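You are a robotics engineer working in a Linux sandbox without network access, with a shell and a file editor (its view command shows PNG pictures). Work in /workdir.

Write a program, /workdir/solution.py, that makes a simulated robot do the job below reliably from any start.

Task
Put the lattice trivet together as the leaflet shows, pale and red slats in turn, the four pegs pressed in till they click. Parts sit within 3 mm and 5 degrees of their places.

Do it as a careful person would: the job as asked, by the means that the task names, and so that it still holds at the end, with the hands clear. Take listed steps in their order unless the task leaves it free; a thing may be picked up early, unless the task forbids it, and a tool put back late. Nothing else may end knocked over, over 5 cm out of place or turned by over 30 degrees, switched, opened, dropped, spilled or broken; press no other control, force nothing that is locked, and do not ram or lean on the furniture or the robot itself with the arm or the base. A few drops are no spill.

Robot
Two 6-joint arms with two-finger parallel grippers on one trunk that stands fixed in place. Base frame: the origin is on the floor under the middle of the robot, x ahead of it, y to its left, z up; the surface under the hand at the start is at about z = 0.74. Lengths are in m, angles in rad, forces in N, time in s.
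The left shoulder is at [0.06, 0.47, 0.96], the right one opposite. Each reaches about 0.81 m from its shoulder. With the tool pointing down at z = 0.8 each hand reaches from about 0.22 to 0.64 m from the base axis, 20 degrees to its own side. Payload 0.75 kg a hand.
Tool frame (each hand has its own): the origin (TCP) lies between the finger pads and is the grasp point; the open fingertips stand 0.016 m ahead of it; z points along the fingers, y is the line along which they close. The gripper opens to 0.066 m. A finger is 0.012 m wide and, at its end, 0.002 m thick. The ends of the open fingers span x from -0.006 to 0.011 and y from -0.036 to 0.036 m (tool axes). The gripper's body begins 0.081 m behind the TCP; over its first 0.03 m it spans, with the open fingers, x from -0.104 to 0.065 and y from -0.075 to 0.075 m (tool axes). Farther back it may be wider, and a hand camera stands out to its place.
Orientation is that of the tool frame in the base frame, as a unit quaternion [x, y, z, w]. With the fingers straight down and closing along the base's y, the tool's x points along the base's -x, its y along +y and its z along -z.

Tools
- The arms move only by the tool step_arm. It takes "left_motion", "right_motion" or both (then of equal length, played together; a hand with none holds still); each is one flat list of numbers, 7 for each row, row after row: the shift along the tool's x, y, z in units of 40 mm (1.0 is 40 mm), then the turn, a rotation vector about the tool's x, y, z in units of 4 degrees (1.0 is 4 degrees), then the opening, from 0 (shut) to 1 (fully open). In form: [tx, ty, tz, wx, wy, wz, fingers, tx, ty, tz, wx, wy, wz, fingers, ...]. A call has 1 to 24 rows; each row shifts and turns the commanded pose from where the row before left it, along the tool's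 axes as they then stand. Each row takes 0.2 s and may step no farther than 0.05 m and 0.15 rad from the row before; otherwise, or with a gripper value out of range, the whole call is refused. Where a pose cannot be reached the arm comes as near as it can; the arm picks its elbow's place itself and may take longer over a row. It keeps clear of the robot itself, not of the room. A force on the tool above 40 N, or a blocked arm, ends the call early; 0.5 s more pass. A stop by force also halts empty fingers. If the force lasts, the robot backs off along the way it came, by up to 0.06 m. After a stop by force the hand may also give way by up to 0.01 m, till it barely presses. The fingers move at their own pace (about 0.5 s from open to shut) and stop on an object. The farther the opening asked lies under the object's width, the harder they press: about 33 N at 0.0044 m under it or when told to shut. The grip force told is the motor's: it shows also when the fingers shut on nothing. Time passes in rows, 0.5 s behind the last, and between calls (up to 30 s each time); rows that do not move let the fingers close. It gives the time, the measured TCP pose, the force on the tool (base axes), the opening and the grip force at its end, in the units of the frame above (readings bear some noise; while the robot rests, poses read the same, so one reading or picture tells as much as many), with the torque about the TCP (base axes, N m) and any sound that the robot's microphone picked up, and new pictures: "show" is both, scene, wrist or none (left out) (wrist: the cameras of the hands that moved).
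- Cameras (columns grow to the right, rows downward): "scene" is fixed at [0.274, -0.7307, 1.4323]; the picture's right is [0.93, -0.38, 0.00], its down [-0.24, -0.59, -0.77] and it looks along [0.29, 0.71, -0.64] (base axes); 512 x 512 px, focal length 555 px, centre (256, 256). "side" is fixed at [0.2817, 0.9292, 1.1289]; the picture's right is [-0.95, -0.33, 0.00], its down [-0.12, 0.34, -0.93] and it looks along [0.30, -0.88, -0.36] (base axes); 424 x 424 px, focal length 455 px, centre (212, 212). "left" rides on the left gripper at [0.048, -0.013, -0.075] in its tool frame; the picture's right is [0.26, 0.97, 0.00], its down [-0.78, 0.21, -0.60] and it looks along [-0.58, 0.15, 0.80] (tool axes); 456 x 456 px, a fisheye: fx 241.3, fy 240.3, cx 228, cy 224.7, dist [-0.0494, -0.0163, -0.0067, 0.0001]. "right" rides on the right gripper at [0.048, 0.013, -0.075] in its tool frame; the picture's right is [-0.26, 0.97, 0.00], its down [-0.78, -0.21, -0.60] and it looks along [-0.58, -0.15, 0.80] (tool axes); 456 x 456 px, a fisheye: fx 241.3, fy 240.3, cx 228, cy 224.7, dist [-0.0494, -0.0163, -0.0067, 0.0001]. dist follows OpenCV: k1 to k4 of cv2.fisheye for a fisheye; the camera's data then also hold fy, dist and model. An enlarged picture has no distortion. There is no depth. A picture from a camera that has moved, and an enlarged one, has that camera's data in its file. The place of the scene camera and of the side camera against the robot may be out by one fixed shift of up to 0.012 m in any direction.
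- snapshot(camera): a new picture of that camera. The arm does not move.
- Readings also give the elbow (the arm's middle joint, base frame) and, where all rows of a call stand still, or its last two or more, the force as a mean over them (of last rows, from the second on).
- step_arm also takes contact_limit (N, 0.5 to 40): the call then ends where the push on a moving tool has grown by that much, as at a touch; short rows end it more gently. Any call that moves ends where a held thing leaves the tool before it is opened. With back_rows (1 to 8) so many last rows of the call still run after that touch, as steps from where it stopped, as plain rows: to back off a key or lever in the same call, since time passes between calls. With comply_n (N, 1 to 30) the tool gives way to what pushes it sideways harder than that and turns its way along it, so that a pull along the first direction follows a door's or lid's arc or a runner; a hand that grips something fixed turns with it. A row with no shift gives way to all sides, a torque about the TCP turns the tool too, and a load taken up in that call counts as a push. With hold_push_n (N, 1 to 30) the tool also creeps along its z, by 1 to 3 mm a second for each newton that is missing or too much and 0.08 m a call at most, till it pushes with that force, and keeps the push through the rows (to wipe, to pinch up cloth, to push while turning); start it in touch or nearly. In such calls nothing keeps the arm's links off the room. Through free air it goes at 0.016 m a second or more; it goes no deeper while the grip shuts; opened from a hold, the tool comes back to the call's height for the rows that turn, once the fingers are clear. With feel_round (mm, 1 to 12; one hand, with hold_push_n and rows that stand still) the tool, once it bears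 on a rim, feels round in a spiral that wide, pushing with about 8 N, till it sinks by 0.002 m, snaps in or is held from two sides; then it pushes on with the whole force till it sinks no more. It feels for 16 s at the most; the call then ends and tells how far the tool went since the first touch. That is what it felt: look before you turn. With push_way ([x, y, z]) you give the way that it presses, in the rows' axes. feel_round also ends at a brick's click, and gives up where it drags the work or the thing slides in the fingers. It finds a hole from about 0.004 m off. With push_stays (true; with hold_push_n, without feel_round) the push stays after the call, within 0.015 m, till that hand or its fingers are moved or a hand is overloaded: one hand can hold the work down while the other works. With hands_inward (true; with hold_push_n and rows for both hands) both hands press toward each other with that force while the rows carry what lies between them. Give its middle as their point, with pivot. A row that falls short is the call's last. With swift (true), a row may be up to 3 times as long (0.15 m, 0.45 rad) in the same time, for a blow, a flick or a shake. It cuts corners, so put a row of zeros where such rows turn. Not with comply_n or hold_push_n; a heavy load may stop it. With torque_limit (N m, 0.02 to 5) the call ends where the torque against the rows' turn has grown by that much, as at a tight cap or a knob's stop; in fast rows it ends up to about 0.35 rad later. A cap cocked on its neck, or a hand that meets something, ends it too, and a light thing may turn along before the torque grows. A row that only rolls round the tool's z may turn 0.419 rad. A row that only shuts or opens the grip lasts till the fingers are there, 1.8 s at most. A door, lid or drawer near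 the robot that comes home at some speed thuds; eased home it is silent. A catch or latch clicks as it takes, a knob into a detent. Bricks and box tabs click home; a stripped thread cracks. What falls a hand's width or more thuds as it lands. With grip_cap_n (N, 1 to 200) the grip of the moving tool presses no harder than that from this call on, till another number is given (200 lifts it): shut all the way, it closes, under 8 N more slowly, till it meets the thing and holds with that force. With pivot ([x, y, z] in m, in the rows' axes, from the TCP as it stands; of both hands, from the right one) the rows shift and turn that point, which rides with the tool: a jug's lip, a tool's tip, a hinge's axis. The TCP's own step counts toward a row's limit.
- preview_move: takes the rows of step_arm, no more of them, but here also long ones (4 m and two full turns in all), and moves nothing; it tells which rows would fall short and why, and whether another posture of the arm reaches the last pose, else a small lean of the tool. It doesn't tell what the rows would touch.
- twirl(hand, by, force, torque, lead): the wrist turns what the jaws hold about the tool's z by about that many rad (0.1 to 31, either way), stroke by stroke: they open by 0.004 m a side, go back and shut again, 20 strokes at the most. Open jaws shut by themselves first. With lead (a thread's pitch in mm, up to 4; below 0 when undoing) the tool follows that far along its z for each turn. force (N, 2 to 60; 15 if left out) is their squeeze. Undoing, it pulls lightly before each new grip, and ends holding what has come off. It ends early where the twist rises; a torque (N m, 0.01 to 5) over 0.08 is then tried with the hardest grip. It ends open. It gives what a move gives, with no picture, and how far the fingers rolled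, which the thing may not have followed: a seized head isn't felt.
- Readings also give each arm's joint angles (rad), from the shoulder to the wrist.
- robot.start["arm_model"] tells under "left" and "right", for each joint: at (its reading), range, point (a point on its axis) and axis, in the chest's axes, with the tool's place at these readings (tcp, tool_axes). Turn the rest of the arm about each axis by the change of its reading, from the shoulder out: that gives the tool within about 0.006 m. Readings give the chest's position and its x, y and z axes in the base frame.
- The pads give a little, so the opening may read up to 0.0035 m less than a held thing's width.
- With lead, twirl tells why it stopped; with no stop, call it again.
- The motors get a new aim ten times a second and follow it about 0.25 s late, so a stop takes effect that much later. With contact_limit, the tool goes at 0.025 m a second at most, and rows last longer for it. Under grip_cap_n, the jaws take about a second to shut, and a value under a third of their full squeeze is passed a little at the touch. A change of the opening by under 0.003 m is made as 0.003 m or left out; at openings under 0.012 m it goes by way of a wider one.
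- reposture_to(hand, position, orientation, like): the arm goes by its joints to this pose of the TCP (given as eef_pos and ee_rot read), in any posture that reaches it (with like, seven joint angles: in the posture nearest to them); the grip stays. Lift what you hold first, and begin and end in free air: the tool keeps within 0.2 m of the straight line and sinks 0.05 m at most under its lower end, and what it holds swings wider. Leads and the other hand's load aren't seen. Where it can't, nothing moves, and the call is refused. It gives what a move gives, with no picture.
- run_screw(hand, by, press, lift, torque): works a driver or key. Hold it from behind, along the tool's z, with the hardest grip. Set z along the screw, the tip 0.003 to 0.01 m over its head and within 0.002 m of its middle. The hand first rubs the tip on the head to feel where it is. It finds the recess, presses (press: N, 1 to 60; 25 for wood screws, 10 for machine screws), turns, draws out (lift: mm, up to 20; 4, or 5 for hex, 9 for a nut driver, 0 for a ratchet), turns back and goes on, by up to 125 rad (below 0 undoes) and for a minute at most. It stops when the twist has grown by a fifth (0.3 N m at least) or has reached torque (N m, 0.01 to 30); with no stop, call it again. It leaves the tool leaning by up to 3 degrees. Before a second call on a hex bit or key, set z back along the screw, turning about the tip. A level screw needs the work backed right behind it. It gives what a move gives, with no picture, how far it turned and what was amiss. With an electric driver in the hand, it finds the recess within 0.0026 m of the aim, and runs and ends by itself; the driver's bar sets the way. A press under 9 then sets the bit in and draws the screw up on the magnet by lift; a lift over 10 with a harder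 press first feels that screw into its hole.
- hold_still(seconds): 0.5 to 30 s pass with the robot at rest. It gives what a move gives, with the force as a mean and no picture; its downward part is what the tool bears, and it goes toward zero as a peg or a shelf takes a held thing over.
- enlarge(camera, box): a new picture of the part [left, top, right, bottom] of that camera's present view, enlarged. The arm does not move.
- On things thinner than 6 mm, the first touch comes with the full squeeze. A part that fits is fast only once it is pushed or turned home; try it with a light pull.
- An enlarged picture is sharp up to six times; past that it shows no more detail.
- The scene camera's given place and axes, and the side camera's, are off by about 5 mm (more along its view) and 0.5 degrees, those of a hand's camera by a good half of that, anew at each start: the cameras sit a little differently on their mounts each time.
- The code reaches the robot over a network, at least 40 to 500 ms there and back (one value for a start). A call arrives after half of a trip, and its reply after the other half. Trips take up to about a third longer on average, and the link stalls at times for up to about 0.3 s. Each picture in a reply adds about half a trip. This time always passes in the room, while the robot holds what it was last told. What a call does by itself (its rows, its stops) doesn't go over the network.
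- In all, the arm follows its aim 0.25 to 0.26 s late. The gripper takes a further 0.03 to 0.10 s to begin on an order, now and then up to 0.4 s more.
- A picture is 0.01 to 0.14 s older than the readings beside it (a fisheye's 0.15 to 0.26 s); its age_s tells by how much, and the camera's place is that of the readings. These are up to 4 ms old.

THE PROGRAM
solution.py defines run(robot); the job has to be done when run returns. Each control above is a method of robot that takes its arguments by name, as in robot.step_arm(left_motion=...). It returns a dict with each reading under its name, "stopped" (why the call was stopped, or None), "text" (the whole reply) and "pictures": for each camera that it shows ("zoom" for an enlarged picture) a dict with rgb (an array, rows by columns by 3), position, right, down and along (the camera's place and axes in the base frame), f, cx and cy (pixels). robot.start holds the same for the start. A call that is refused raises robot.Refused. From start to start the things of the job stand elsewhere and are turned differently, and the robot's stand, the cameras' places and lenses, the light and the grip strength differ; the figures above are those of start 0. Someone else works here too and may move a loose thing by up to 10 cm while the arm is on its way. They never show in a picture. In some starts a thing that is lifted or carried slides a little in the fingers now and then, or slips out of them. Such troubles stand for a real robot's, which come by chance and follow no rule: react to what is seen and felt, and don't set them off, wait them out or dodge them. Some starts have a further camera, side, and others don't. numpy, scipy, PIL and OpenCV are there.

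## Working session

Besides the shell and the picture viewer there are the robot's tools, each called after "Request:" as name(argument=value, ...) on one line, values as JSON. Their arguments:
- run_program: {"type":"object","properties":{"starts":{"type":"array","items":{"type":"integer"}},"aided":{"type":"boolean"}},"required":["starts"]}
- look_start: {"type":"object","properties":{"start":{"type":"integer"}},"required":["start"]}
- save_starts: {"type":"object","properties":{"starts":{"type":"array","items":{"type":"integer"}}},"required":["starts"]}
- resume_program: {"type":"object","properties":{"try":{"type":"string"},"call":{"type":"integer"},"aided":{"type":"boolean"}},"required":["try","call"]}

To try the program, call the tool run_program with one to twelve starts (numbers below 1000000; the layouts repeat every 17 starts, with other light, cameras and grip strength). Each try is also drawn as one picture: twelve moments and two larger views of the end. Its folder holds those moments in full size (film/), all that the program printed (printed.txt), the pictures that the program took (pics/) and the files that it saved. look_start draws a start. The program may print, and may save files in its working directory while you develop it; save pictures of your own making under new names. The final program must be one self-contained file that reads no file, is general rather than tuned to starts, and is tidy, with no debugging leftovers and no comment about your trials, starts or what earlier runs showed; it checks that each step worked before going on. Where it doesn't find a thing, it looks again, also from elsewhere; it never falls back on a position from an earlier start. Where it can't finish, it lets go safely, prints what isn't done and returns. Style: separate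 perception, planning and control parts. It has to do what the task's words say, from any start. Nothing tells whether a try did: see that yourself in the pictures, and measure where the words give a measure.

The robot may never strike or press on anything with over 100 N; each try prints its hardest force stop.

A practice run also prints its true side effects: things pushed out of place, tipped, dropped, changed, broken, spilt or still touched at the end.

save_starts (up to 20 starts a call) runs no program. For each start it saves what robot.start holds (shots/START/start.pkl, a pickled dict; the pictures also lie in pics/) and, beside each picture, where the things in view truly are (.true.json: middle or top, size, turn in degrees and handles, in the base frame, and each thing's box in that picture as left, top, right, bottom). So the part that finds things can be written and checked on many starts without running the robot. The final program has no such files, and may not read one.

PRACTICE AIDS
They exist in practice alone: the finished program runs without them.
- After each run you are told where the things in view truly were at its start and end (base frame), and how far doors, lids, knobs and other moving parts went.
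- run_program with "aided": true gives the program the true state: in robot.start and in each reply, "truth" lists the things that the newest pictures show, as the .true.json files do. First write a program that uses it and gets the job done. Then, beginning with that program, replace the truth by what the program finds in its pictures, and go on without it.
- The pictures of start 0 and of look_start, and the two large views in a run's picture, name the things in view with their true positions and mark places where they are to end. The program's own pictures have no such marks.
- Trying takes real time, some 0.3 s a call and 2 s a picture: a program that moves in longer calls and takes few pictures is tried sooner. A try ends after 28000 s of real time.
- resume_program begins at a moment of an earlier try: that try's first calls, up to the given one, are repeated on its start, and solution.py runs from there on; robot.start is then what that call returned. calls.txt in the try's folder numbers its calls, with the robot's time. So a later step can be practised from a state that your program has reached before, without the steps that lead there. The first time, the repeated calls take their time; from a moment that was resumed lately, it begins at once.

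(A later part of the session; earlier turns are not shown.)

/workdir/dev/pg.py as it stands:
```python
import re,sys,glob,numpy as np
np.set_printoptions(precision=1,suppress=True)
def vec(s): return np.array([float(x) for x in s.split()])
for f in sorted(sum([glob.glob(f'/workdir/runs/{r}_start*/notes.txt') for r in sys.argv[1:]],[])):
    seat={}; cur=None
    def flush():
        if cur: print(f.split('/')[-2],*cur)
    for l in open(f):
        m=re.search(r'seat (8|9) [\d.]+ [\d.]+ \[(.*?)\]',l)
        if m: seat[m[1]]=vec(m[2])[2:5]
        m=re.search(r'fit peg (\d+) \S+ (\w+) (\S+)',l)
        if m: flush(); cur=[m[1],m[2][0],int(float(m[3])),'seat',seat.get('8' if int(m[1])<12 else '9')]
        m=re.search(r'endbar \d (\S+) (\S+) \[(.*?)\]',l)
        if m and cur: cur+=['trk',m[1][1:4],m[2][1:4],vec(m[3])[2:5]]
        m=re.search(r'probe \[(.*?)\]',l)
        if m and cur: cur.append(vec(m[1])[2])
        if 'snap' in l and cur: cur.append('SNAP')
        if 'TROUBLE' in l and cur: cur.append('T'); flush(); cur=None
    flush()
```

```bash
cd /workdir; python3 dev/pg.py 044 | cut -c1-170
```

```text
044_start17 11 l 59 seat [ 1.7  5.1 -0.4] 4.3 2.0 SNAP
044_start17 13 l 42 seat [-1.   0.2 -1. ] 4.1 4.3 4.1 3.8 SNAP
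044_start17 10 r 6 seat [4.9 0.1 0. ] 6.9 4.2 SNAP T
044_start20 12 r 6 seat [ 7.8  1.4 -0.5] 7.7 4.9 SNAP
044_start20 10 r 6 seat [7.  0.2 0.8] 6.8 3.8 SNAP
044_start20 11 l 4 seat [ 6.7 -0.1  0.7] 8.2 7.7 5.6 T
044_start20 11 l 43 seat [-23.   -0.   -1.1] SNAP 2.1 T
044_start20 13 r 41 seat [-3.2 -0.4  0.2] T
044_start22 11 l 1 seat [1.6 0.8 1.1] 8.2 8.0 5.2 SNAP
044_start22 10 l 54 seat [6.8 0.  0.3] 5.0 0.7 SNAP T
044_start22 12 r 6 seat [-9.   1.4  0.9] 7.4 4.5 SNAP T
044_start22 13 l 47 seat [ 7.1 -0.1 -0.5] 7.6 3.3 SNAP
044_start24 10 l 29 seat [ 8.9  1.3 -0.9] 6.1 3.6 SNAP
044_start24 11 l 61 seat [ 8.   0.  -0.7] 6.8 2.3 SNAP
044_start24 12 r 6 seat [ 1.7  2.2 -0.9] 7.4 6.2 4.3 T
044_start25 12 l 54 seat [ 4.2 -1.7 -1.2] 4.0 1.4 SNAP
044_start25 13 l 54 seat [-2.6 -0.3 -0.6] 2.9 SNAP
044_start25 11 l 58 seat [ 6.9  2.3 -1.4] 6.7 3.6 SNAP
044_start25 10 r 6 seat [18.5  0.1 -1. ] 7.7 3.0 SNAP
044_start28 11 l 60 seat [11.   0.9 -0.5] 4.2 1.0 SNAP
044_start28 10 l 55 seat [13.6  0.2 -0.5] 7.1 5.3 5.0 5.1 7.6 6.1 4.7 4.8 4.9 1.2 SNAP
044_start28 12 r 3 seat [ 2.3  0.2 -0. ] 5.1 1.8 SNAP
044_start28 13 l 42 seat [13.9  0.1  0.6] 3.0 SNAP
044_start29 10 l 53 seat [8.2 4.6 1. ] 4.9 1.6 SNAP
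044_start29 11 l 58 seat [-3.4 -0.4  0.4] 6.7 4.2 SNAP
044_start29 13 r 11 seat [ 0.7 -1.6 -1. ] T
044_start29 13 r 6 seat [ 0.7 -1.6 -1. ] 6.3 4.0 SNAP T
044_start30 11 l 59 seat [ 2.1 -0.1  1. ] 2.6 SNAP
044_start30 10 l 53 seat [-0.4  0.   1.2] 4.6 1.4 SNAP T
044_start30 13 l 58 seat [-8.  -0.9 -1.2] 1.0 SNAP T
044_start31 11 l 43 seat [-2.1  0.8 -1.3] 4.7 1.7 SNAP
044_start31 10 l 54 seat [14.5  0.  -0.4] 8.0 7.3 5.2 SNAP T
044_start31 13 r 36 seat [-11.3   0.9  -1.3] 5.2 1.1 SNAP
044_start31 12 l 53 seat [ 2.3 -0.5 -0.3] 3.8 1.5 SNAP
044_start32 10 l 59 seat [15.7  0.  -1.4] 4.4 1.8 SNAP T
044_start32 11 l 42 seat [-10.5   0.    0. ] 5.1 3.3 SNAP T
044_start32 12 r 36 seat [-6.7  0.7 -0.6] 5.1 1.7 SNAP T
044_start32 13 l 59 seat [-7.8 -0.7 -0.4] 5.1 0.3 SNAP
044_start33 13 l 34 seat [-8.5  0.7  0.6] 2.3 SNAP
044_start33 11 l 59 seat [ 1.5 -0.6  0.7] 7.2 5.0 SNAP
044_start33 12 r 23 seat [-14.8  -0.1   0.4] 2.6 SNAP
044_start33 10 r 12 seat [-6.8  0.1  0.3] 3.6 SNAP
```

```bash
cd /workdir; wc -l src/*.py; ls runs | tail -15; free -m
```

```text
   125 src/p0_head.py
   420 src/p1_model.py
   472 src/p2_picture.py
   332 src/p2x_find.py
    83 src/p3_calib.py
   564 src/p4_plan.py
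   197 src/p5_arm.py
   525 src/p6_skills.py
   215 src/p7_job.py
  2933 total
041_start7
042_start7
043_start7
044_start17
044_start20
044_start22
044_start24
044_start25
044_start27
044_start28
044_start29
044_start30
044_start31
044_start32
044_start33
               total        used        free      shared  buff/cache   available
Mem:            3984         317        3736          13         109        3667
Swap:              0           0           0
```

```bash
cd /workdir; cat src/p4_plan.py
```

```text
# =============================================================================
# Planning: clearance, routes and views
# =============================================================================

EASY_STRETCH, FULL_STRETCH = 0.555, 0.594
DOWN = spin(Y, np.pi)


@functools.lru_cache(None)
def hand_at(millimetres):
    return Hand(millimetres * MM)


def hand_for(gap):
    return hand_at(round(gap / MM))


def hand_clearance(tools, gap, things, **options):
    hand = hand_for(gap)
    return clearance(apply(tools, hand.points), things, hand.margins, **options)


def strain(arm, tools):
    """How hard it is for the arm to take up tool poses; infinite where it can't."""
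    costs = np.full(tools.shape[:-2], np.inf)
    able = arm.kinematics.reaches(tools, FULL_STRETCH)
    joints = arm.kinematics.joints(tools[able])
    room = np.minimum(joints - JOINT_LOW, JOINT_HIGH - joints).min(-1)
    stretch = (arm.kinematics.stretch(tools[able]) - EASY_STRETCH) / (FULL_STRETCH - EASY_STRETCH)
    costs[able] = 2 * np.maximum(stretch, 0) ** 2 + 4 * np.maximum(0.25 - room, 0) + 0.1 * np.abs(joints[:, 3])
    return costs


def plan_route(arm, goal, things):
    """Joint postures that lead to a goal with the hand and its load clear of the things."""
    start, best = arm.joints, (-np.inf, None)
    for lift in (0, 0.1, 0.2, 0.35, 0.5):
        raised = np.array([0, -lift, 0, 0, 0, 0])
        path = np.array([start, start + raised, goal + raised, goal])
        tools = arm.kinematics.tool(np.vstack([np.linspace(a, b, n) for a, b, n in zip(path, path[1:], (5, 40, 5))]))
        room = hand_clearance(tools, arm.gap, things)
        if arm.load:
            room = np.minimum(room, clearance(apply(tools @ arm.load.pose, arm.load.shape.points), things))
        spare = (room - min(0.018, room[0] - MM, room[-1] - MM)).min()
        best = max(best, (spare, path[1:] if lift else path[-1:]), key=lambda option: option[0])
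        if spare >= 0:
            break
    if best[0] < -0.01:
        raise Trouble("no free way for the arm")
    return best[1]


def plan_view(arm, points, things, distance, side=Z, screens=()):
    """Joints from which the hand camera sees the points past the screens, as nearly as it can from one side."""
    centre = points.mean(0)
    yaw, lean, heading, aim = combinations(np.arange(18) * 20, (0, 15, 30, 45), np.arange(8) * 45, (5, 20, 35))
    turns = spin(Z, heading * DEG) @ spin(Y, lean * DEG) @ spin(Z, yaw * DEG) @ DOWN
    tools = shift(centre) @ turns @ shift(-arm.mount[:3, 3] - distance * turn(np.outer(-aim * DEG, Y)) @ Z)
    costs = strain(arm, tools)
    tools, costs = tools[costs < 2], costs[costs < 2]
    cameras, joints = tools @ arm.mount, arm.kinematics.joints(tools)
    free = arm.lens.open_pixels(arm.mount, FULL_OPENING, 6).astype(np.uint8)
    if len(tools):
        hidden = 1 - sample(free, arm.lens.project(apply(inverse(cameras), points)), cv2.INTER_NEAREST).mean(1)
        askew = np.arccos(np.clip(unit(cameras[:, :3, 3] - centre) @ side, -1, 1))
        for screen in screens:
            back, grown = inverse(screen.pose), screen.shape.boxes + np.array([[-0.004], [0.004]])
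            hidden += first_hit(apply(back, centre[None])[0], apply(back, cameras[:, :3, 3]), grown) < 1
        costs = 0.3 * costs + 4 * hidden + askew + 0.03 * np.abs(joints - arm.joints).sum(1)
    for batch in np.array_split(np.argsort(costs), 10):
        clear = batch[hand_clearance(tools[batch], FULL_OPENING, things) >= 0.02]
        if len(clear):
            return joints[clear[0]]
    return None


def view_side(bearing, slant):
    """The direction from what is looked at to the camera."""
    return turn(bearing * Z) @ turn(slant * Y) @ Z


def rest_posture(arm):
    sign = arm.kinematics.sign
    return arm.kinematics.joints(flat_pose(0.34, -sign * 0.54, 1.0, -sign * 0.25) @ DOWN)


# =============================================================================
# Planning: grasps
# =============================================================================

LENGTHWISE_COST, LENGTHWISE_WIDTH = 3.0, 0.029


class Grasps:
    """Tool poses in a shape's frame, the widths between the pads, and how poor each grasp is."""

    def __init__(self, families):
        self.poses = np.vstack([family[0] for family in families])
        self.widths, self.costs = [np.hstack([np.broadcast_to(family[i], len(family[0])) for family in families])
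                                   for i in (1, 2)]


def pinch(lean, behind):
    """The tool pointing down at a lean, with the origin this far behind its fingertips."""
    return spin(Y, lean) @ DOWN @ shift(np.multiply.outer(behind, Z) - FINGERTIP)


def pinch_top(offset, top, depth, lean):
    """The tool leaning along x, with its lowest corner this deep under the top."""
    height = top - depth + 0.006 * np.cos(lean) + FINGERTIP_HALF_WIDTH * np.abs(np.sin(lean))
    return flat_pose(offset, 0, height, 0) @ pinch(lean, 0.006)


def peg_grasps():
    """Across the head or the shaft; or from end to end where it lies."""
    lean, behind, on_shaft = combinations(np.arange(-180, 180, 6) * DEG, np.array([3, 5, 7]) * MM, (0, 1))
    poses = flat_pose(0, 0, -0.020 * on_shaft, 0) @ pinch(lean, behind)
    sound = (on_shaft == 0) | (np.abs(lean) > 55 * DEG)
    across = poses[sound], np.where(on_shaft, 0.008, 0.018)[sound], (150 * (0.007 - behind) + 0.3 * on_shaft)[sound]
    way, lean = combinations((-1, 1), np.arange(-54, 55, 12) * DEG)
    poses = shift(-0.013 * Z) @ spin(Y, -PEG_LYING) @ spin(Z, way * np.pi / 2) @ pinch(lean, 0 * lean)
    return [across, (poses, PEG.size[2], LENGTHWISE_COST)]


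def bar_grasps(shape):
    """Across a bar from any of its faces."""
    face, lean, offset = combinations(np.arange(2 if shape is END_BAR else 4), np.arange(-48, 49, 6) * DEG, shape.teeth)
    height, width = shape.size[2 - face % 2], shape.size[1 + face % 2]
    poses = spin(X, face * np.pi / 2) @ pinch_top(offset, height / 2, np.minimum(height - 0.0025, 0.013), lean)
    return [(poses, width, 1.2 * lean ** 2 + 5 * (offset / shape.size[0]) ** 2)]


def tooth_grasps(shape):
    """With the fingertips in two notches of a bar that lies on its side."""
    tooth, lean, flip = combinations(shape.teeth[1:-1], np.arange(0, 43, 6) * DEG, (0, np.pi))
    poses = pinch_top(0, 0.006, 0.009, lean) @ shift(FINGERTIP) @ spin(Z, flip) @ shift(-FINGERTIP)
    fingers = apply(poses, finger_corners(0, np.linspace(0.016, 0, 9)).reshape(-1, 3))
    inmost = np.where(fingers[..., 2] < 0.007, fingers[..., 0], np.inf).min(1)
    lying = pose(np.c_[shape.way * Z, shape.way * X, Y], np.outer(tooth, X))
    poses = lying @ shift(np.outer(shape.notch_floor + MM - inmost, X)) @ poses
    return [(poses, shape.tooth_width, LENGTHWISE_COST + 1.2 * lean ** 2 + 5 * np.abs(tooth))]


@functools.lru_cache(None)
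def grasps_of(shape):
    if shape is PEG:
        return Grasps(peg_grasps())
    return Grasps(bar_grasps(shape) + ([] if shape is END_BAR else tooth_grasps(shape)))


def grasp_costs(arm, tools, widths, things, play, tight_cost=np.inf):
    """The cost of tool poses at which the fingers stand this far open on each side; tight ones may brush things."""
    costs = np.where(tools[..., 2, 2] < -0.45, strain(arm, tools), np.inf)
    for width in np.unique(widths):
        able = np.isfinite(costs) & (widths == width)
        room = hand_clearance(tools[able], width + 2 * play, things, enough=0.005)
        costs[able] += np.select([room > 0.001, room > -0.001], [100 * (0.005 - room), tight_cost - 500 * room], np.inf)
    return costs


# =============================================================================
# Planning: from where a part lies to its place
# =============================================================================

PICK_PLAY, RELEASE_PLAY, HANDOVER_PLAY = 0.003, 0.002, 0.006
HANDOVER_COST, SLIDE_COST, TIGHT_COST, SET_DOWN_COST = 2.5, 2.5, 6.0, 9.0
MEETING_SPOT = np.array([0.36, 0, 0.89])


def release_place(scene, step):
    """Where the hand lets go of a step's part: pegs are pressed the last of their way."""
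    shape, place = STEPS[step]
    return scene.frame.pose @ shift(0.009 * Z * (shape is PEG)) @ place


def fitting_options(arm, scene, steps, poses, widths):
    """For each step and way round: the part's pose, and the cost of each grasp there."""
    places = np.array([release_place(scene, step) @ STEPS[step][0].symmetries for step in steps])
    costs = grasp_costs(arm, places[:, :, None] @ poses, widths, scene.things(), RELEASE_PLAY)
    return places, costs + hides_tip(arm, poses) * (STEPS[steps[0]][0] is PEG)


def fitting_costs(arms, scene, steps):
    """For each arm, the cost of fitting the part of one of these steps with each grasp."""
    grasps = grasps_of(STEPS[steps[0]][0])
    return {arm: fitting_options(arm, scene, steps, grasps.poses, grasps.widths)[1].min((0, 1)) for arm in arms}


def plan_fitting(arm, scene, steps):
    """The cost, the step and the pose for the part in the hand."""
    places, costs = fitting_options(arm, scene, steps, inverse(arm.load.pose)[None], arm.gap)
    best = np.unravel_index(np.argmin(costs), costs.shape)[:2]
    return costs.min(), steps[best[0]], places[best]


class Entry:
    """How a held runner or slat is worked down into a place. Lengths are in mm: along it, across it and up.

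    A runner goes in with its near end first, is drawn back against that slot's end, and then lowers its far end.
    """

    RUNNER_PITCH, NEAR_END_IN = 2.2 * DEG, 17.5
    ZIGZAG = np.array([(0, 0), (1, 1), (-1, -1), (1, -1), (-1, 1), (0, 0)])
    ROUND = np.array([(0, 1), (0, -1), (1, 0), (0.7, 0.7), (-0.7, 0.7), (-1, 0), (-0.7, -0.7), (0.7, -0.7), (0, 0)])

    def __init__(self, arm, place):
        self.runner = arm.load.shape is RUNNER
        self.basis = place @ spin(Z, np.pi * ((inverse(place) @ shift(arm.kinematics.shoulder))[0, 3] > 0))
        self.grasp = inverse(self.basis) @ place @ inverse(arm.load.pose)
        self.top = 29 if self.runner else 20

    def height(self, tool):
        return (inverse(self.basis) @ tool @ inverse(self.grasp))[2, 3] / MM

    def tools(self, offsets, heights):
        along, across = np.transpose(offsets) * MM
        heights = np.broadcast_to(heights, along.shape)
        places = flat_pose(along, across, heights * MM, 0)
        if self.runner and heights[0] > self.NEAR_END_IN:
            places = shift(2.5 * MM * X) @ places
        elif self.runner:
            places = flat_pose(along / 2 - 3 * MM, across / 2, heights * MM, across / RUNNER.size[0])
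        return self.basis @ places @ spin(Y, -self.RUNNER_PITCH * self.runner * np.clip(heights / 10, 0, 1)) @ self.grasp

    def above(self, rise):
        return self.tools([(0, 0)], self.top + rise)[0]

    def descent(self, height):
        """Tool poses that go on down from a height."""
        floor = 14 if self.runner and height > self.NEAR_END_IN else -2
        return self.tools(self.ZIGZAG * self.runner, np.linspace(height, max(height - 7, floor), len(self.ZIGZAG)))

    def shake(self, height, sway):
        """Tool poses that move the part about where it hangs."""
        return self.tools(sway * self.ROUND, height)


def plan_probes(scene, step):
    """Where to feel for a peg's hole around its place; a bar with one peg in it only swings about that."""
    if scene.peg_in(BAR_OF[step]):
        return np.outer([0, 2.8, -2.8, 1.4, -1.4, 5, -5], scene.frame.pose[:3, 0]) * MM
    return np.vstack([0 * X, turn(np.outer([0, 2, 4, 1, 3, 5], 60 * DEG * Z)) @ X * 2.8 * MM])


def hides_tip(arm, grasps):
    """Whether a peg's head hides its tip from the camera of the hand that holds it."""
    eyes = (grasps @ arm.mount)[..., :3, 3]
    return norm(eyes[..., :2]) < 0.52 * eyes[..., 2]


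def plan_lookouts(helper, arm, spot, things):
    """Postures in which a helper sees what an arm holds over a spot; two for a peg whose tip that arm can't see."""
    home, across = unit((helper.kinematics.shoulder - spot) * [1, 1, 0]), unit(arm.tool[:3, 1] * [1, 1, 0])
    blind = arm.load.shape is PEG and hides_tip(arm, inverse(arm.load.pose))
    region, postures = square(spot, max(0.05, 0.4 * arm.load.shape.size[0])), []
    for side in turn(np.outer([-0.7, 0.7], Z)) @ home if blind else [across * np.sign(across @ home)]:
        views = (plan_view(helper, region, things + arm.bulk, distance, unit(side + 0.6 * Z), arm.bulk[:2])
                 for distance in (0.26, 0.36, 0.46))
        postures += itertools.islice((joints for joints in views if joints is not None), 1)
    return postures


def plan_upright(tool, peg, tips):
    """Tool poses that stand a peg, now at a pose in the tool at another, upright with its tip at these spots."""
    tilt = np.cross(peg[:3, 2], Z)
    return shift(tips) @ pose(turn(tilt * (norm(tilt) > 1.5 * DEG))) @ shift(-tip_of(peg)) @ tool


def plan_touch(arms, spots, things):
    """The arm, and its poses in which the shut fingertips lie on these spots in turn; or None."""
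    heading, lean, roll = combinations(np.arange(24) * 15 * DEG, np.arange(0, 56, 5) * DEG, np.arange(12) * 30 * DEG)
    touches = spin(Z, heading) @ spin(Y, lean) @ DOWN @ spin(Z, roll) @ shift(-FINGERTIP)
    tips = apply(touches, finger_corners(0, FINGERTIP[2:]).reshape(-1, 3))
    tools = shift(spots[:, None] - np.outer(tips[..., 2].min(1), Z)) @ touches
    options = []
    for arm in arms:
        costs = strain(arm, tools).max(0) + 2 * lean ** 2 + 0.02 * np.abs(arm.kinematics.joints(tools[0]) - arm.joints).sum(1)
        best = np.argsort(costs)[:600]
        clear = np.minimum(*[hand_clearance(shift(rise * Z) @ tools[:, best], gap, things).min(0)
                             for rise, gap in ((0, 0), (0.04, FULL_OPENING))]) > 0.004
        options += [(costs[i], arm, tools[:, i]) for i in best[clear][:1] if np.isfinite(costs[i])]
    return min(options, key=lambda option: option[0])[1:] if options else None


def plan_press(arms, scene, step):
    """The arm, and the pose in the frame's frame, in which its shut fingertips lie on a seated peg."""
    top = apply(scene.frame.pose @ STEPS[step][1], np.array([PEG.bounds[1, 2] * Z]))
    touch = plan_touch(arms, top, [thing for thing in scene.things() if norm(thing.position - top[0]) > 0.02])
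    if not touch:
        raise Trouble("no way to press the peg")
    return touch[0], inverse(scene.frame.pose) @ touch[1][0]


def meeting_tools(arm):
    """Poses in which an arm can hold a part out to the other one."""
    heading, lean, roll = combinations(np.arange(-60, 61, 20), np.arange(15, 91, 15), np.arange(18) * 20)
    turns = spin(Z, (heading + 90 * arm.kinematics.sign) * DEG) @ spin(Y, -lean * DEG) @ DOWN @ spin(Z, roll * DEG)
    tools = np.vstack([shift(MEETING_SPOT + rise * Z) @ turns for rise in (-0.03, 0.04)])
    costs = strain(arm, tools) + 3 * (tools[:, 2, 3] - MEETING_SPOT[2])
    return tools[costs < 0.6], costs[costs < 0.6]


def plan_handover(giver, taker, load, width, scene, onward, twice=True):
< truncated lines 304-307 >
...np.arange(len(takes)) % len(grasps.poses)
    later = np.minimum(onward[taker], onward[giver].min() + HANDOVER_COST if twice else np.inf)
    costs = (grasps.costs + later)[kinds]
    costs[((load.pose @ takes)[:, 2, 2] > 0.3) | (np.maximum(width, grasps.widths[kinds]) > LENGTHWISE_WIDTH)] = np.inf
    for gap in np.unique(grasps.widths):
        able = np.isfinite(costs) & (grasps.widths[kinds] == gap)
        room = hand_clearance(load.pose @ takes[able], gap + 2 * HANDOVER_PLAY, [Thing(hand_for(width + 0.01), pose())],
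                              enough=0.012, floor=-np.inf)
        costs[able] += np.where(room > 0.003, 60 * (0.012 - room), np.inf)
    best = np.argsort(costs)[:min(150, np.isfinite(costs).sum())]
    gives, efforts = meeting_tools(giver)
    things = scene.things()
    clear = np.minimum(hand_clearance(gives, width, things), clearance(apply(gives @ load.pose, shape.points), things))
    gives, efforts = gives[clear > 0.018], efforts[clear > 0.018]
    tools = (gives @ load.pose)[:, None] @ takes[best]
    facing = taker.kinematics.sign * tools[..., 1, 2] > 0.25
    totals = np.where(facing, costs[best] + efforts[:, None], np.inf)
    totals[facing] += np.maximum(strain(taker, tools[facing]), strain(taker, tools[facing] @ shift(-0.06 * Z)))
    for _ in range(min(8, totals.size)):
        give, take = np.unravel_index(np.argmin(totals), totals.shape)
        cost, kind = totals[give, take], kinds[best[take]]
        if not np.isfinite(cost):
            break
        if hand_clearance(tools[give, take][None], FULL_OPENING, things)[0] < 0.015:
            totals[give, take] = np.inf
            continue
        if later[kind] < onward[taker][kind]:
            held = Thing(shape, inverse(takes[best[take]]))
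            cost += plan_handover(taker, giver, held, grasps.widths[kind], scene, onward, False)[0] - later[kind]
        if np.isfinite(cost):
            return cost + HANDOVER_COST, gives[give], takes[best[take]], grasps.widths[kind]
        totals[:, kinds[best] == kind] = np.inf
    return np.inf, None, None, None


class Pick:
    """An arm's grasp of a part. The part squares up to the hold as the fingers shut from their span."""

    def __init__(self, arm, part, kind, approach, span, cost):
        grasps = grasps_of(part.shape)
        self.arm, self.part, self.kind, self.approach, self.span, self.cost = arm, part, kind, approach, span, cost
        self.load, self.width = Thing(part.shape, inverse(grasps.poses[kind])), grasps.widths[kind]

    @property
    def tool(self):
        return self.part.pose @ self.approach


def picks_of(arm, part, things):
    """The best way to take a part with each of its grasps; askew ones are for parts far away."""
    shape, grasps = part.shape, grasps_of(part.shape)
    sunk = ground(part.points, [thing for thing in things if thing.shape is BOARD]) - part.points[:, 2]
    where = shift(sunk[sunk < 0.005].max(initial=0) * Z) @ part.pose
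    slants = [(roll, 0) for roll in ((0,) if shape is PEG else (0, -8, 8, -16, 16, -24, 24))]
    if norm((part.position - arm.kinematics.shoulder)[:2]) > EASY_STRETCH:
        slants += [(0, skew) for skew in (-14, 14, -28, 28, -40, 40)]
    picks = {}
    for roll, skew in np.array(slants) * DEG:
        squared = where @ spin(X, roll) @ shape.symmetries[:, None] @ grasps.poses
        pads = shift((squared @ shift(FINGERTIP - 0.005 * Z))[..., :3, 3])
        swing = pads @ spin(Z, skew) @ inverse(pads)
        tools = swing @ squared
        spans = np.minimum(grasps.widths / np.cos(skew) + 0.025 * np.abs(np.tan(skew)), FULL_OPENING - 2 * PICK_PLAY)
        costs = grasp_costs(arm, tools, spans, things, PICK_PLAY, TIGHT_COST) + grasps.costs
        costs += 12 * abs(roll) + 4 * abs(skew) + 4 * tools[..., 2, 1] ** 2
        if skew:
            reach = np.abs(grasps.poses[:, :3] @ np.r_[FINGERTIP, 1])[:, 0] + grasps.widths / 2 * np.abs(np.tan(skew))
            costs[:, (grasps.widths > LENGTHWISE_WIDTH) | (reach > shape.size[0] / 2 - 0.007) & (shape is not PEG)] = np.inf
        able = np.isfinite(costs)
        if skew and able.any():
            swept = apply(swing[able] @ where, shape.points)
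            costs[able] += 2 * (clearance(swept, [thing for thing in things if thing.shape is not BOARD], floor=0) < 0.002)
        for kind in np.flatnonzero(able.any(0)):
            way = np.argmin(costs[:, kind])
            if kind not in picks or costs[way, kind] < picks[kind].cost:
                picks[kind] = Pick(arm, part, kind, inverse(where) @ tools[way, kind], spans[kind], costs[way, kind])
    return list(picks.values())


def plan_pick(arms, scene, steps, failed):
    """The pick that leads best to one of these steps: directly, by the other hand or by setting down; or None."""
    shape, onward = STEPS[steps[0]][0], fitting_costs(arms, scene, steps)
    picks = [pick for arm in arms for part in scene.loose if part.shape is shape
             for pick in picks_of(arm, part, scene.things(without=part))]
    if not picks:
        return None
    for pick, tool in itertools.product(picks, failed):
        miss = twist_of(inverse(tool) @ pick.tool)
        pick.cost += 2 * (norm(miss[3:]) < 0.02 and norm(miss[:3]) < 0.3)
    totals = {pick: pick.cost + min(onward[pick.arm][pick.kind], SET_DOWN_COST) for pick in picks}
    tried = set()
    for pick in sorted(picks, key=lambda pick: pick.cost):
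        hold = inverse(pick.load.pose)
        family = (pick.arm, pick.width, tuple(np.round(hold[:3, 2] * 1.5)), round(hold[0, 3] / 0.03))
        if pick.cost + HANDOVER_COST + 0.3 < min(totals.values()) and family not in tried and len(tried) < 8:
            tried.add(family)
            taker = arms[pick.arm is arms[0]]
            later = plan_handover(pick.arm, taker, pick.load, pick.width, scene, onward)[0]
            totals[pick] = min(totals[pick], pick.cost + later)
    return min(totals, key=totals.get)


def plan_slide(arms, scene, part, cost):
    """An arm and its poses that press on a part and slide it to where it costs less to grip; or None."""
    things, (bottom, top) = scene.things(without=part), part.extent[:, 2]
    obstacles = [thing for thing in things if thing.extent[1, 2] > bottom + 0.004]
    slides = np.arange(9)[:, None] * 0.01 * (turn(np.outer(yaw_of(part.pose) + np.arange(24) * 15 * DEG, Z)) @ X)[:, None]
    room = clearance(part.points + slides[..., None, :], obstacles, enough=0.025, floor=0)
    free = np.logical_and.accumulate(room > min(room[0, 0], 0.004) - 5e-4, 1) & (np.arange(9) > 1)
    slides, room = slides[free], room[free]
    away = np.min([norm(part.position + slides - arm.kinematics.shoulder) for arm in arms], 0)
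    plans = []
    for slide in slides[np.argsort(10 * np.maximum(away, 0.55) - 80 * room + 4 * norm(slides))[:12]]:
        picks = [pick.cost for arm in arms for pick in picks_of(arm, Thing(part.shape, shift(slide) @ part.pose), things)]
        plans.append((min(picks, default=20) + 0.1 * len(plans), slide))
    plans = sorted((plan for plan in plans if plan[0] + SLIDE_COST < cost), key=lambda plan: plan[0])
    for (_, slide), share in itertools.product(plans[:4], (0.15, -0.15, 0.4, -0.4)):
        spot = np.r_[apply(part.pose, np.array([share * part.shape.size[0] * X]))[0, :2], top]
        touch = plan_touch(arms, spot + np.outer(np.linspace(0, 1, 4), slide + 0.004 * unit(slide)), things)
        if touch:
            return touch
    return None


def plan_set_down(arm, scene):
    """A tool pose that lays the load on a free and level spot in easy reach."""
    shape, sign = arm.load.shape, arm.kinematics.sign
    rests = spin(Y, PEG_LYING) @ shape.symmetries if shape is PEG else spin(X, np.arange(4) * np.pi / 2)
    tool = min(rests @ inverse(arm.load.pose), key=lambda tool: tool[2, 2] + abs(tool[2, 1]))
    if tool[2, 2] > -0.6 or abs(tool[2, 1]) > 0.3:
        tool = DOWN @ shift(-arm.load.position)
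    points = apply(tool @ arm.load.pose, shape.points)
    x, y, yaw = combinations(np.arange(0.24, 0.61, 0.02), -sign * np.arange(0, 0.5, 0.02), np.arange(24) * 15 * DEG)
    under = apply(flat_pose(x, y, 0, yaw), box_points([points.min(0) * [1, 1, 0], points.max(0) * [1, 1, 0]], 0.02))
    room = room_at(room_map(scene.table, [thing for thing in scene.things() if thing.shape is not BOARD]), as_complex(under))
    heights = ground(under, scene.fixtures)
    free = (room.min(1) > 0.012) & (np.ptp(heights, axis=1) < MM)
    lowest = min(points[:, 2].min() - 0.0015, hand_clearance(tool[None], arm.gap + 0.008, [], floor=0)[0] - 0.0015)
    tools = flat_pose(x, y, heights[:, 0] - lowest, yaw)[free] @ tool
    away = as_complex(tools[:, :3, 3] - arm.kinematics.shoulder)
    costs = grasp_costs(arm, tools, arm.gap, scene.things(), 0) + 15 * np.maximum(0.07 - room[free].min(1), 0)
    costs += 3 * np.abs(np.abs(away) - 0.42) + 0.5 * np.abs(np.sin(yaw[free] - np.angle(away)))
    if not np.isfinite(costs).any():
        raise Trouble(f"no room to set the {shape.name} down")
    return tools[np.argmin(costs)]


# =============================================================================
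# Planning: dragging the frame into both arms' reach
# =============================================================================
# Places on the table are complex numbers here, headings complex numbers of length one.

STROKE_STEP, STROKE_COST = 0.012, 0.6
FRICTION_RADIUS = 0.13
WALL_GRIPS = np.array([complex(x, y) for x in np.linspace(-0.1, 0.1, 7) for y in (-0.080, 0.080)])


def as_complex(points):
    return points[..., 0] + 1j * points[..., 1]


def lean_strain(arm, spots, axes, leans):
    """A quick guess of the cost to work at spots with the hand leaning along axes."""
    home = as_complex(arm.kinematics.shoulder) - spots
    along = np.abs(home if axes is None else (home * axes.conj()).real)
    costs = []
    for lean in np.array(leans) * DEG:
        back, drop = HAND * np.sin(lean), HAND * (1 - np.cos(lean))
        stretch = np.sqrt(np.abs(home) ** 2 - 2 * back * along + back ** 2 + drop ** 2)
        over = np.maximum(stretch - EASY_STRETCH, 0) / (FULL_STRETCH - EASY_STRETCH)
        costs.append(2 * over * np.minimum(over, 1) + 1.2 * lean ** 2)
    return np.min(costs, 0)


def awkwardness(arms, spots, headings, steps):
    """How hard these steps are with the frame at these spots and headings."""
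    total = 0
    for shape, place in steps:
        axes, leans = (None, (0, 25, 42)) if shape is PEG else (headings * as_complex(place[:3, 0]), (6, 20, 34))
        places = spots + headings * as_complex(place[:3, 3])
        costs = [lean_strain(arm, places, axes, leans) for arm in arms]
        by_hand = {"runner": (0, 1.5), "end bar": (0, 0), "peg": (0, 0)}.get(shape.name, (1.5, 0))
        total = total + np.minimum(costs[0] + by_hand[0], costs[1] + by_hand[1])
        total = total + 15 * np.maximum(TRUNK.extent[1, 0] + 0.075 - places.real, 0) * (shape is PEG)
    return total


def room_map(table, things):
    """How far each cell of the map lies from the things and the table's edge."""
    return cv2.distanceTransform(np.uint8(table & ~footprints(things)), cv2.DIST_L2, 5) * MAP_CELL


def room_at(room, spots):
    cells = (spots - complex(*MAP_CORNER)) / MAP_CELL + (0.5 + 0.5j)
    return room[np.clip(cells.real.astype(int), 0, MAP_SHAPE[0] - 1), np.clip(cells.imag.astype(int), 0, MAP_SHAPE[1] - 1)]


def strokes_from(arms, spot, heading, room):
    """Every straight pull at the frame's wall that is free: its grip, its way and its effort."""
    outline = np.unique(as_complex(box_points(FRAME.bounds, 0.02)))
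    outline = outline[(np.abs(outline.real) > 0.144) | (np.abs(outline.imag) > 0.084)]
    least = min(0.008, room_at(room, spot + heading * outline).min())
    grips, pulls = combinations(WALL_GRIPS, STROKE_STEP * np.exp(1j * np.arange(24) * 15 * DEG))
    headings = np.full((len(grips), 1), heading)
    for _ in range(16):
        swing = ((headings[:, -1] * grips).conj() * pulls).imag / (FRICTION_RADIUS ** 2 + np.abs(grips) ** 2)
        headings = np.c_[headings, headings[:, -1] * np.exp(1j * swing)]
    hands = (spot + heading * grips)[:, None] + np.outer(pulls, np.arange(17))
    spots = hands - headings * grips[:, None]
    efforts = np.min([np.maximum.accumulate(lean_strain(arm, hands, headings, (0, 15, 30)), 1) for arm in arms], 0)
    gaps = room_at(room, spots[..., None] + headings[..., None] * outline).min(-1)
    free = np.logical_and.accumulate((gaps >= least) & (efforts < 1.6), 1)
    stroke, length = np.nonzero(free[:, 2:])
    length += 2
    efforts = 0.3 * efforts[stroke, length] + 40 * np.maximum(0.02 - gaps[stroke, length], 0) ** 1.2
    ways = [(grips[i], spots[i, :n + 1], headings[i, :n + 1]) for i, n in zip(stroke, length)]
    return ways, spots[stroke, length], headings[stroke, length], efforts


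def plan_drags(arms, place, steps, room):
    """Series of up to three strokes with what they cost, best first; one is to leave the frame be."""
    spot, heading = as_complex(place[:3, 3]), as_complex(place[:3, 0])
    plans = [(awkwardness(arms, np.array([spot]), np.array([heading]), steps)[0], [])]
    beam = [(0, [], spot, heading)]
    for _ in range(3):
        grown = {}
        for spent, strokes, spot, heading in beam:
            ways, spots, headings, efforts = strokes_from(arms, spot, heading, room)
            costs = spent + STROKE_COST + efforts + awkwardness(arms, spots, headings, steps)
            for i in np.argsort(costs)[:400]:
                cell = (np.round(spots[i] / 0.02), round(np.angle(headings[i] ** 2) / (16 * DEG)))
                if costs[i] < grown.get(cell, [np.inf])[0]:
                    grown[cell] = (costs[i], spent + STROKE_COST + efforts[i], strokes + [ways[i]], spots[i], headings[i])
        best = sorted(grown.values(), key=lambda entry: entry[0])[:24]
        plans += [(entry[0], entry[2]) for entry in best]
        beam = [entry[1:] for entry in best]
    return sorted(plans, key=lambda plan: plan[0])


def stroke_places(stroke):
    _, spots, headings = stroke
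    return flat_pose(spots.real, spots.imag, TABLE + FRAME_HEIGHT, np.angle(headings))


def plan_stroke(arms, stroke, scene):
    """The arm and its tool poses for a stroke, or None."""
    places, grip = stroke_places(stroke), stroke[0]
    flips, leans = combinations((0, np.pi), np.arange(-36, 37, 6) * DEG)
    grasps = flat_pose(grip.real, grip.imag, 0, flips) @ pinch_top(0, 0, 0.015, leans)
    tools = places @ grasps[:, None]
    options = []
    for arm in arms:
        costs = grasp_costs(arm, tools, 0.010, scene.things(without=scene.frame, fitted=False), 0.003).max(1)
        costs += grasp_costs(arm, tools[:, 0], 0.010, scene.things(), 0.003) + leans ** 2
        costs[np.ptp(arm.kinematics.joints(tools), axis=1).max(1) > 2.5] = np.inf
        options.append((costs.min(), arm, tools[np.argmin(costs)]))
    cost, arm, tools = min(options, key=lambda option: option[0])
    return (arm, tools) if np.isfinite(cost) else None
```

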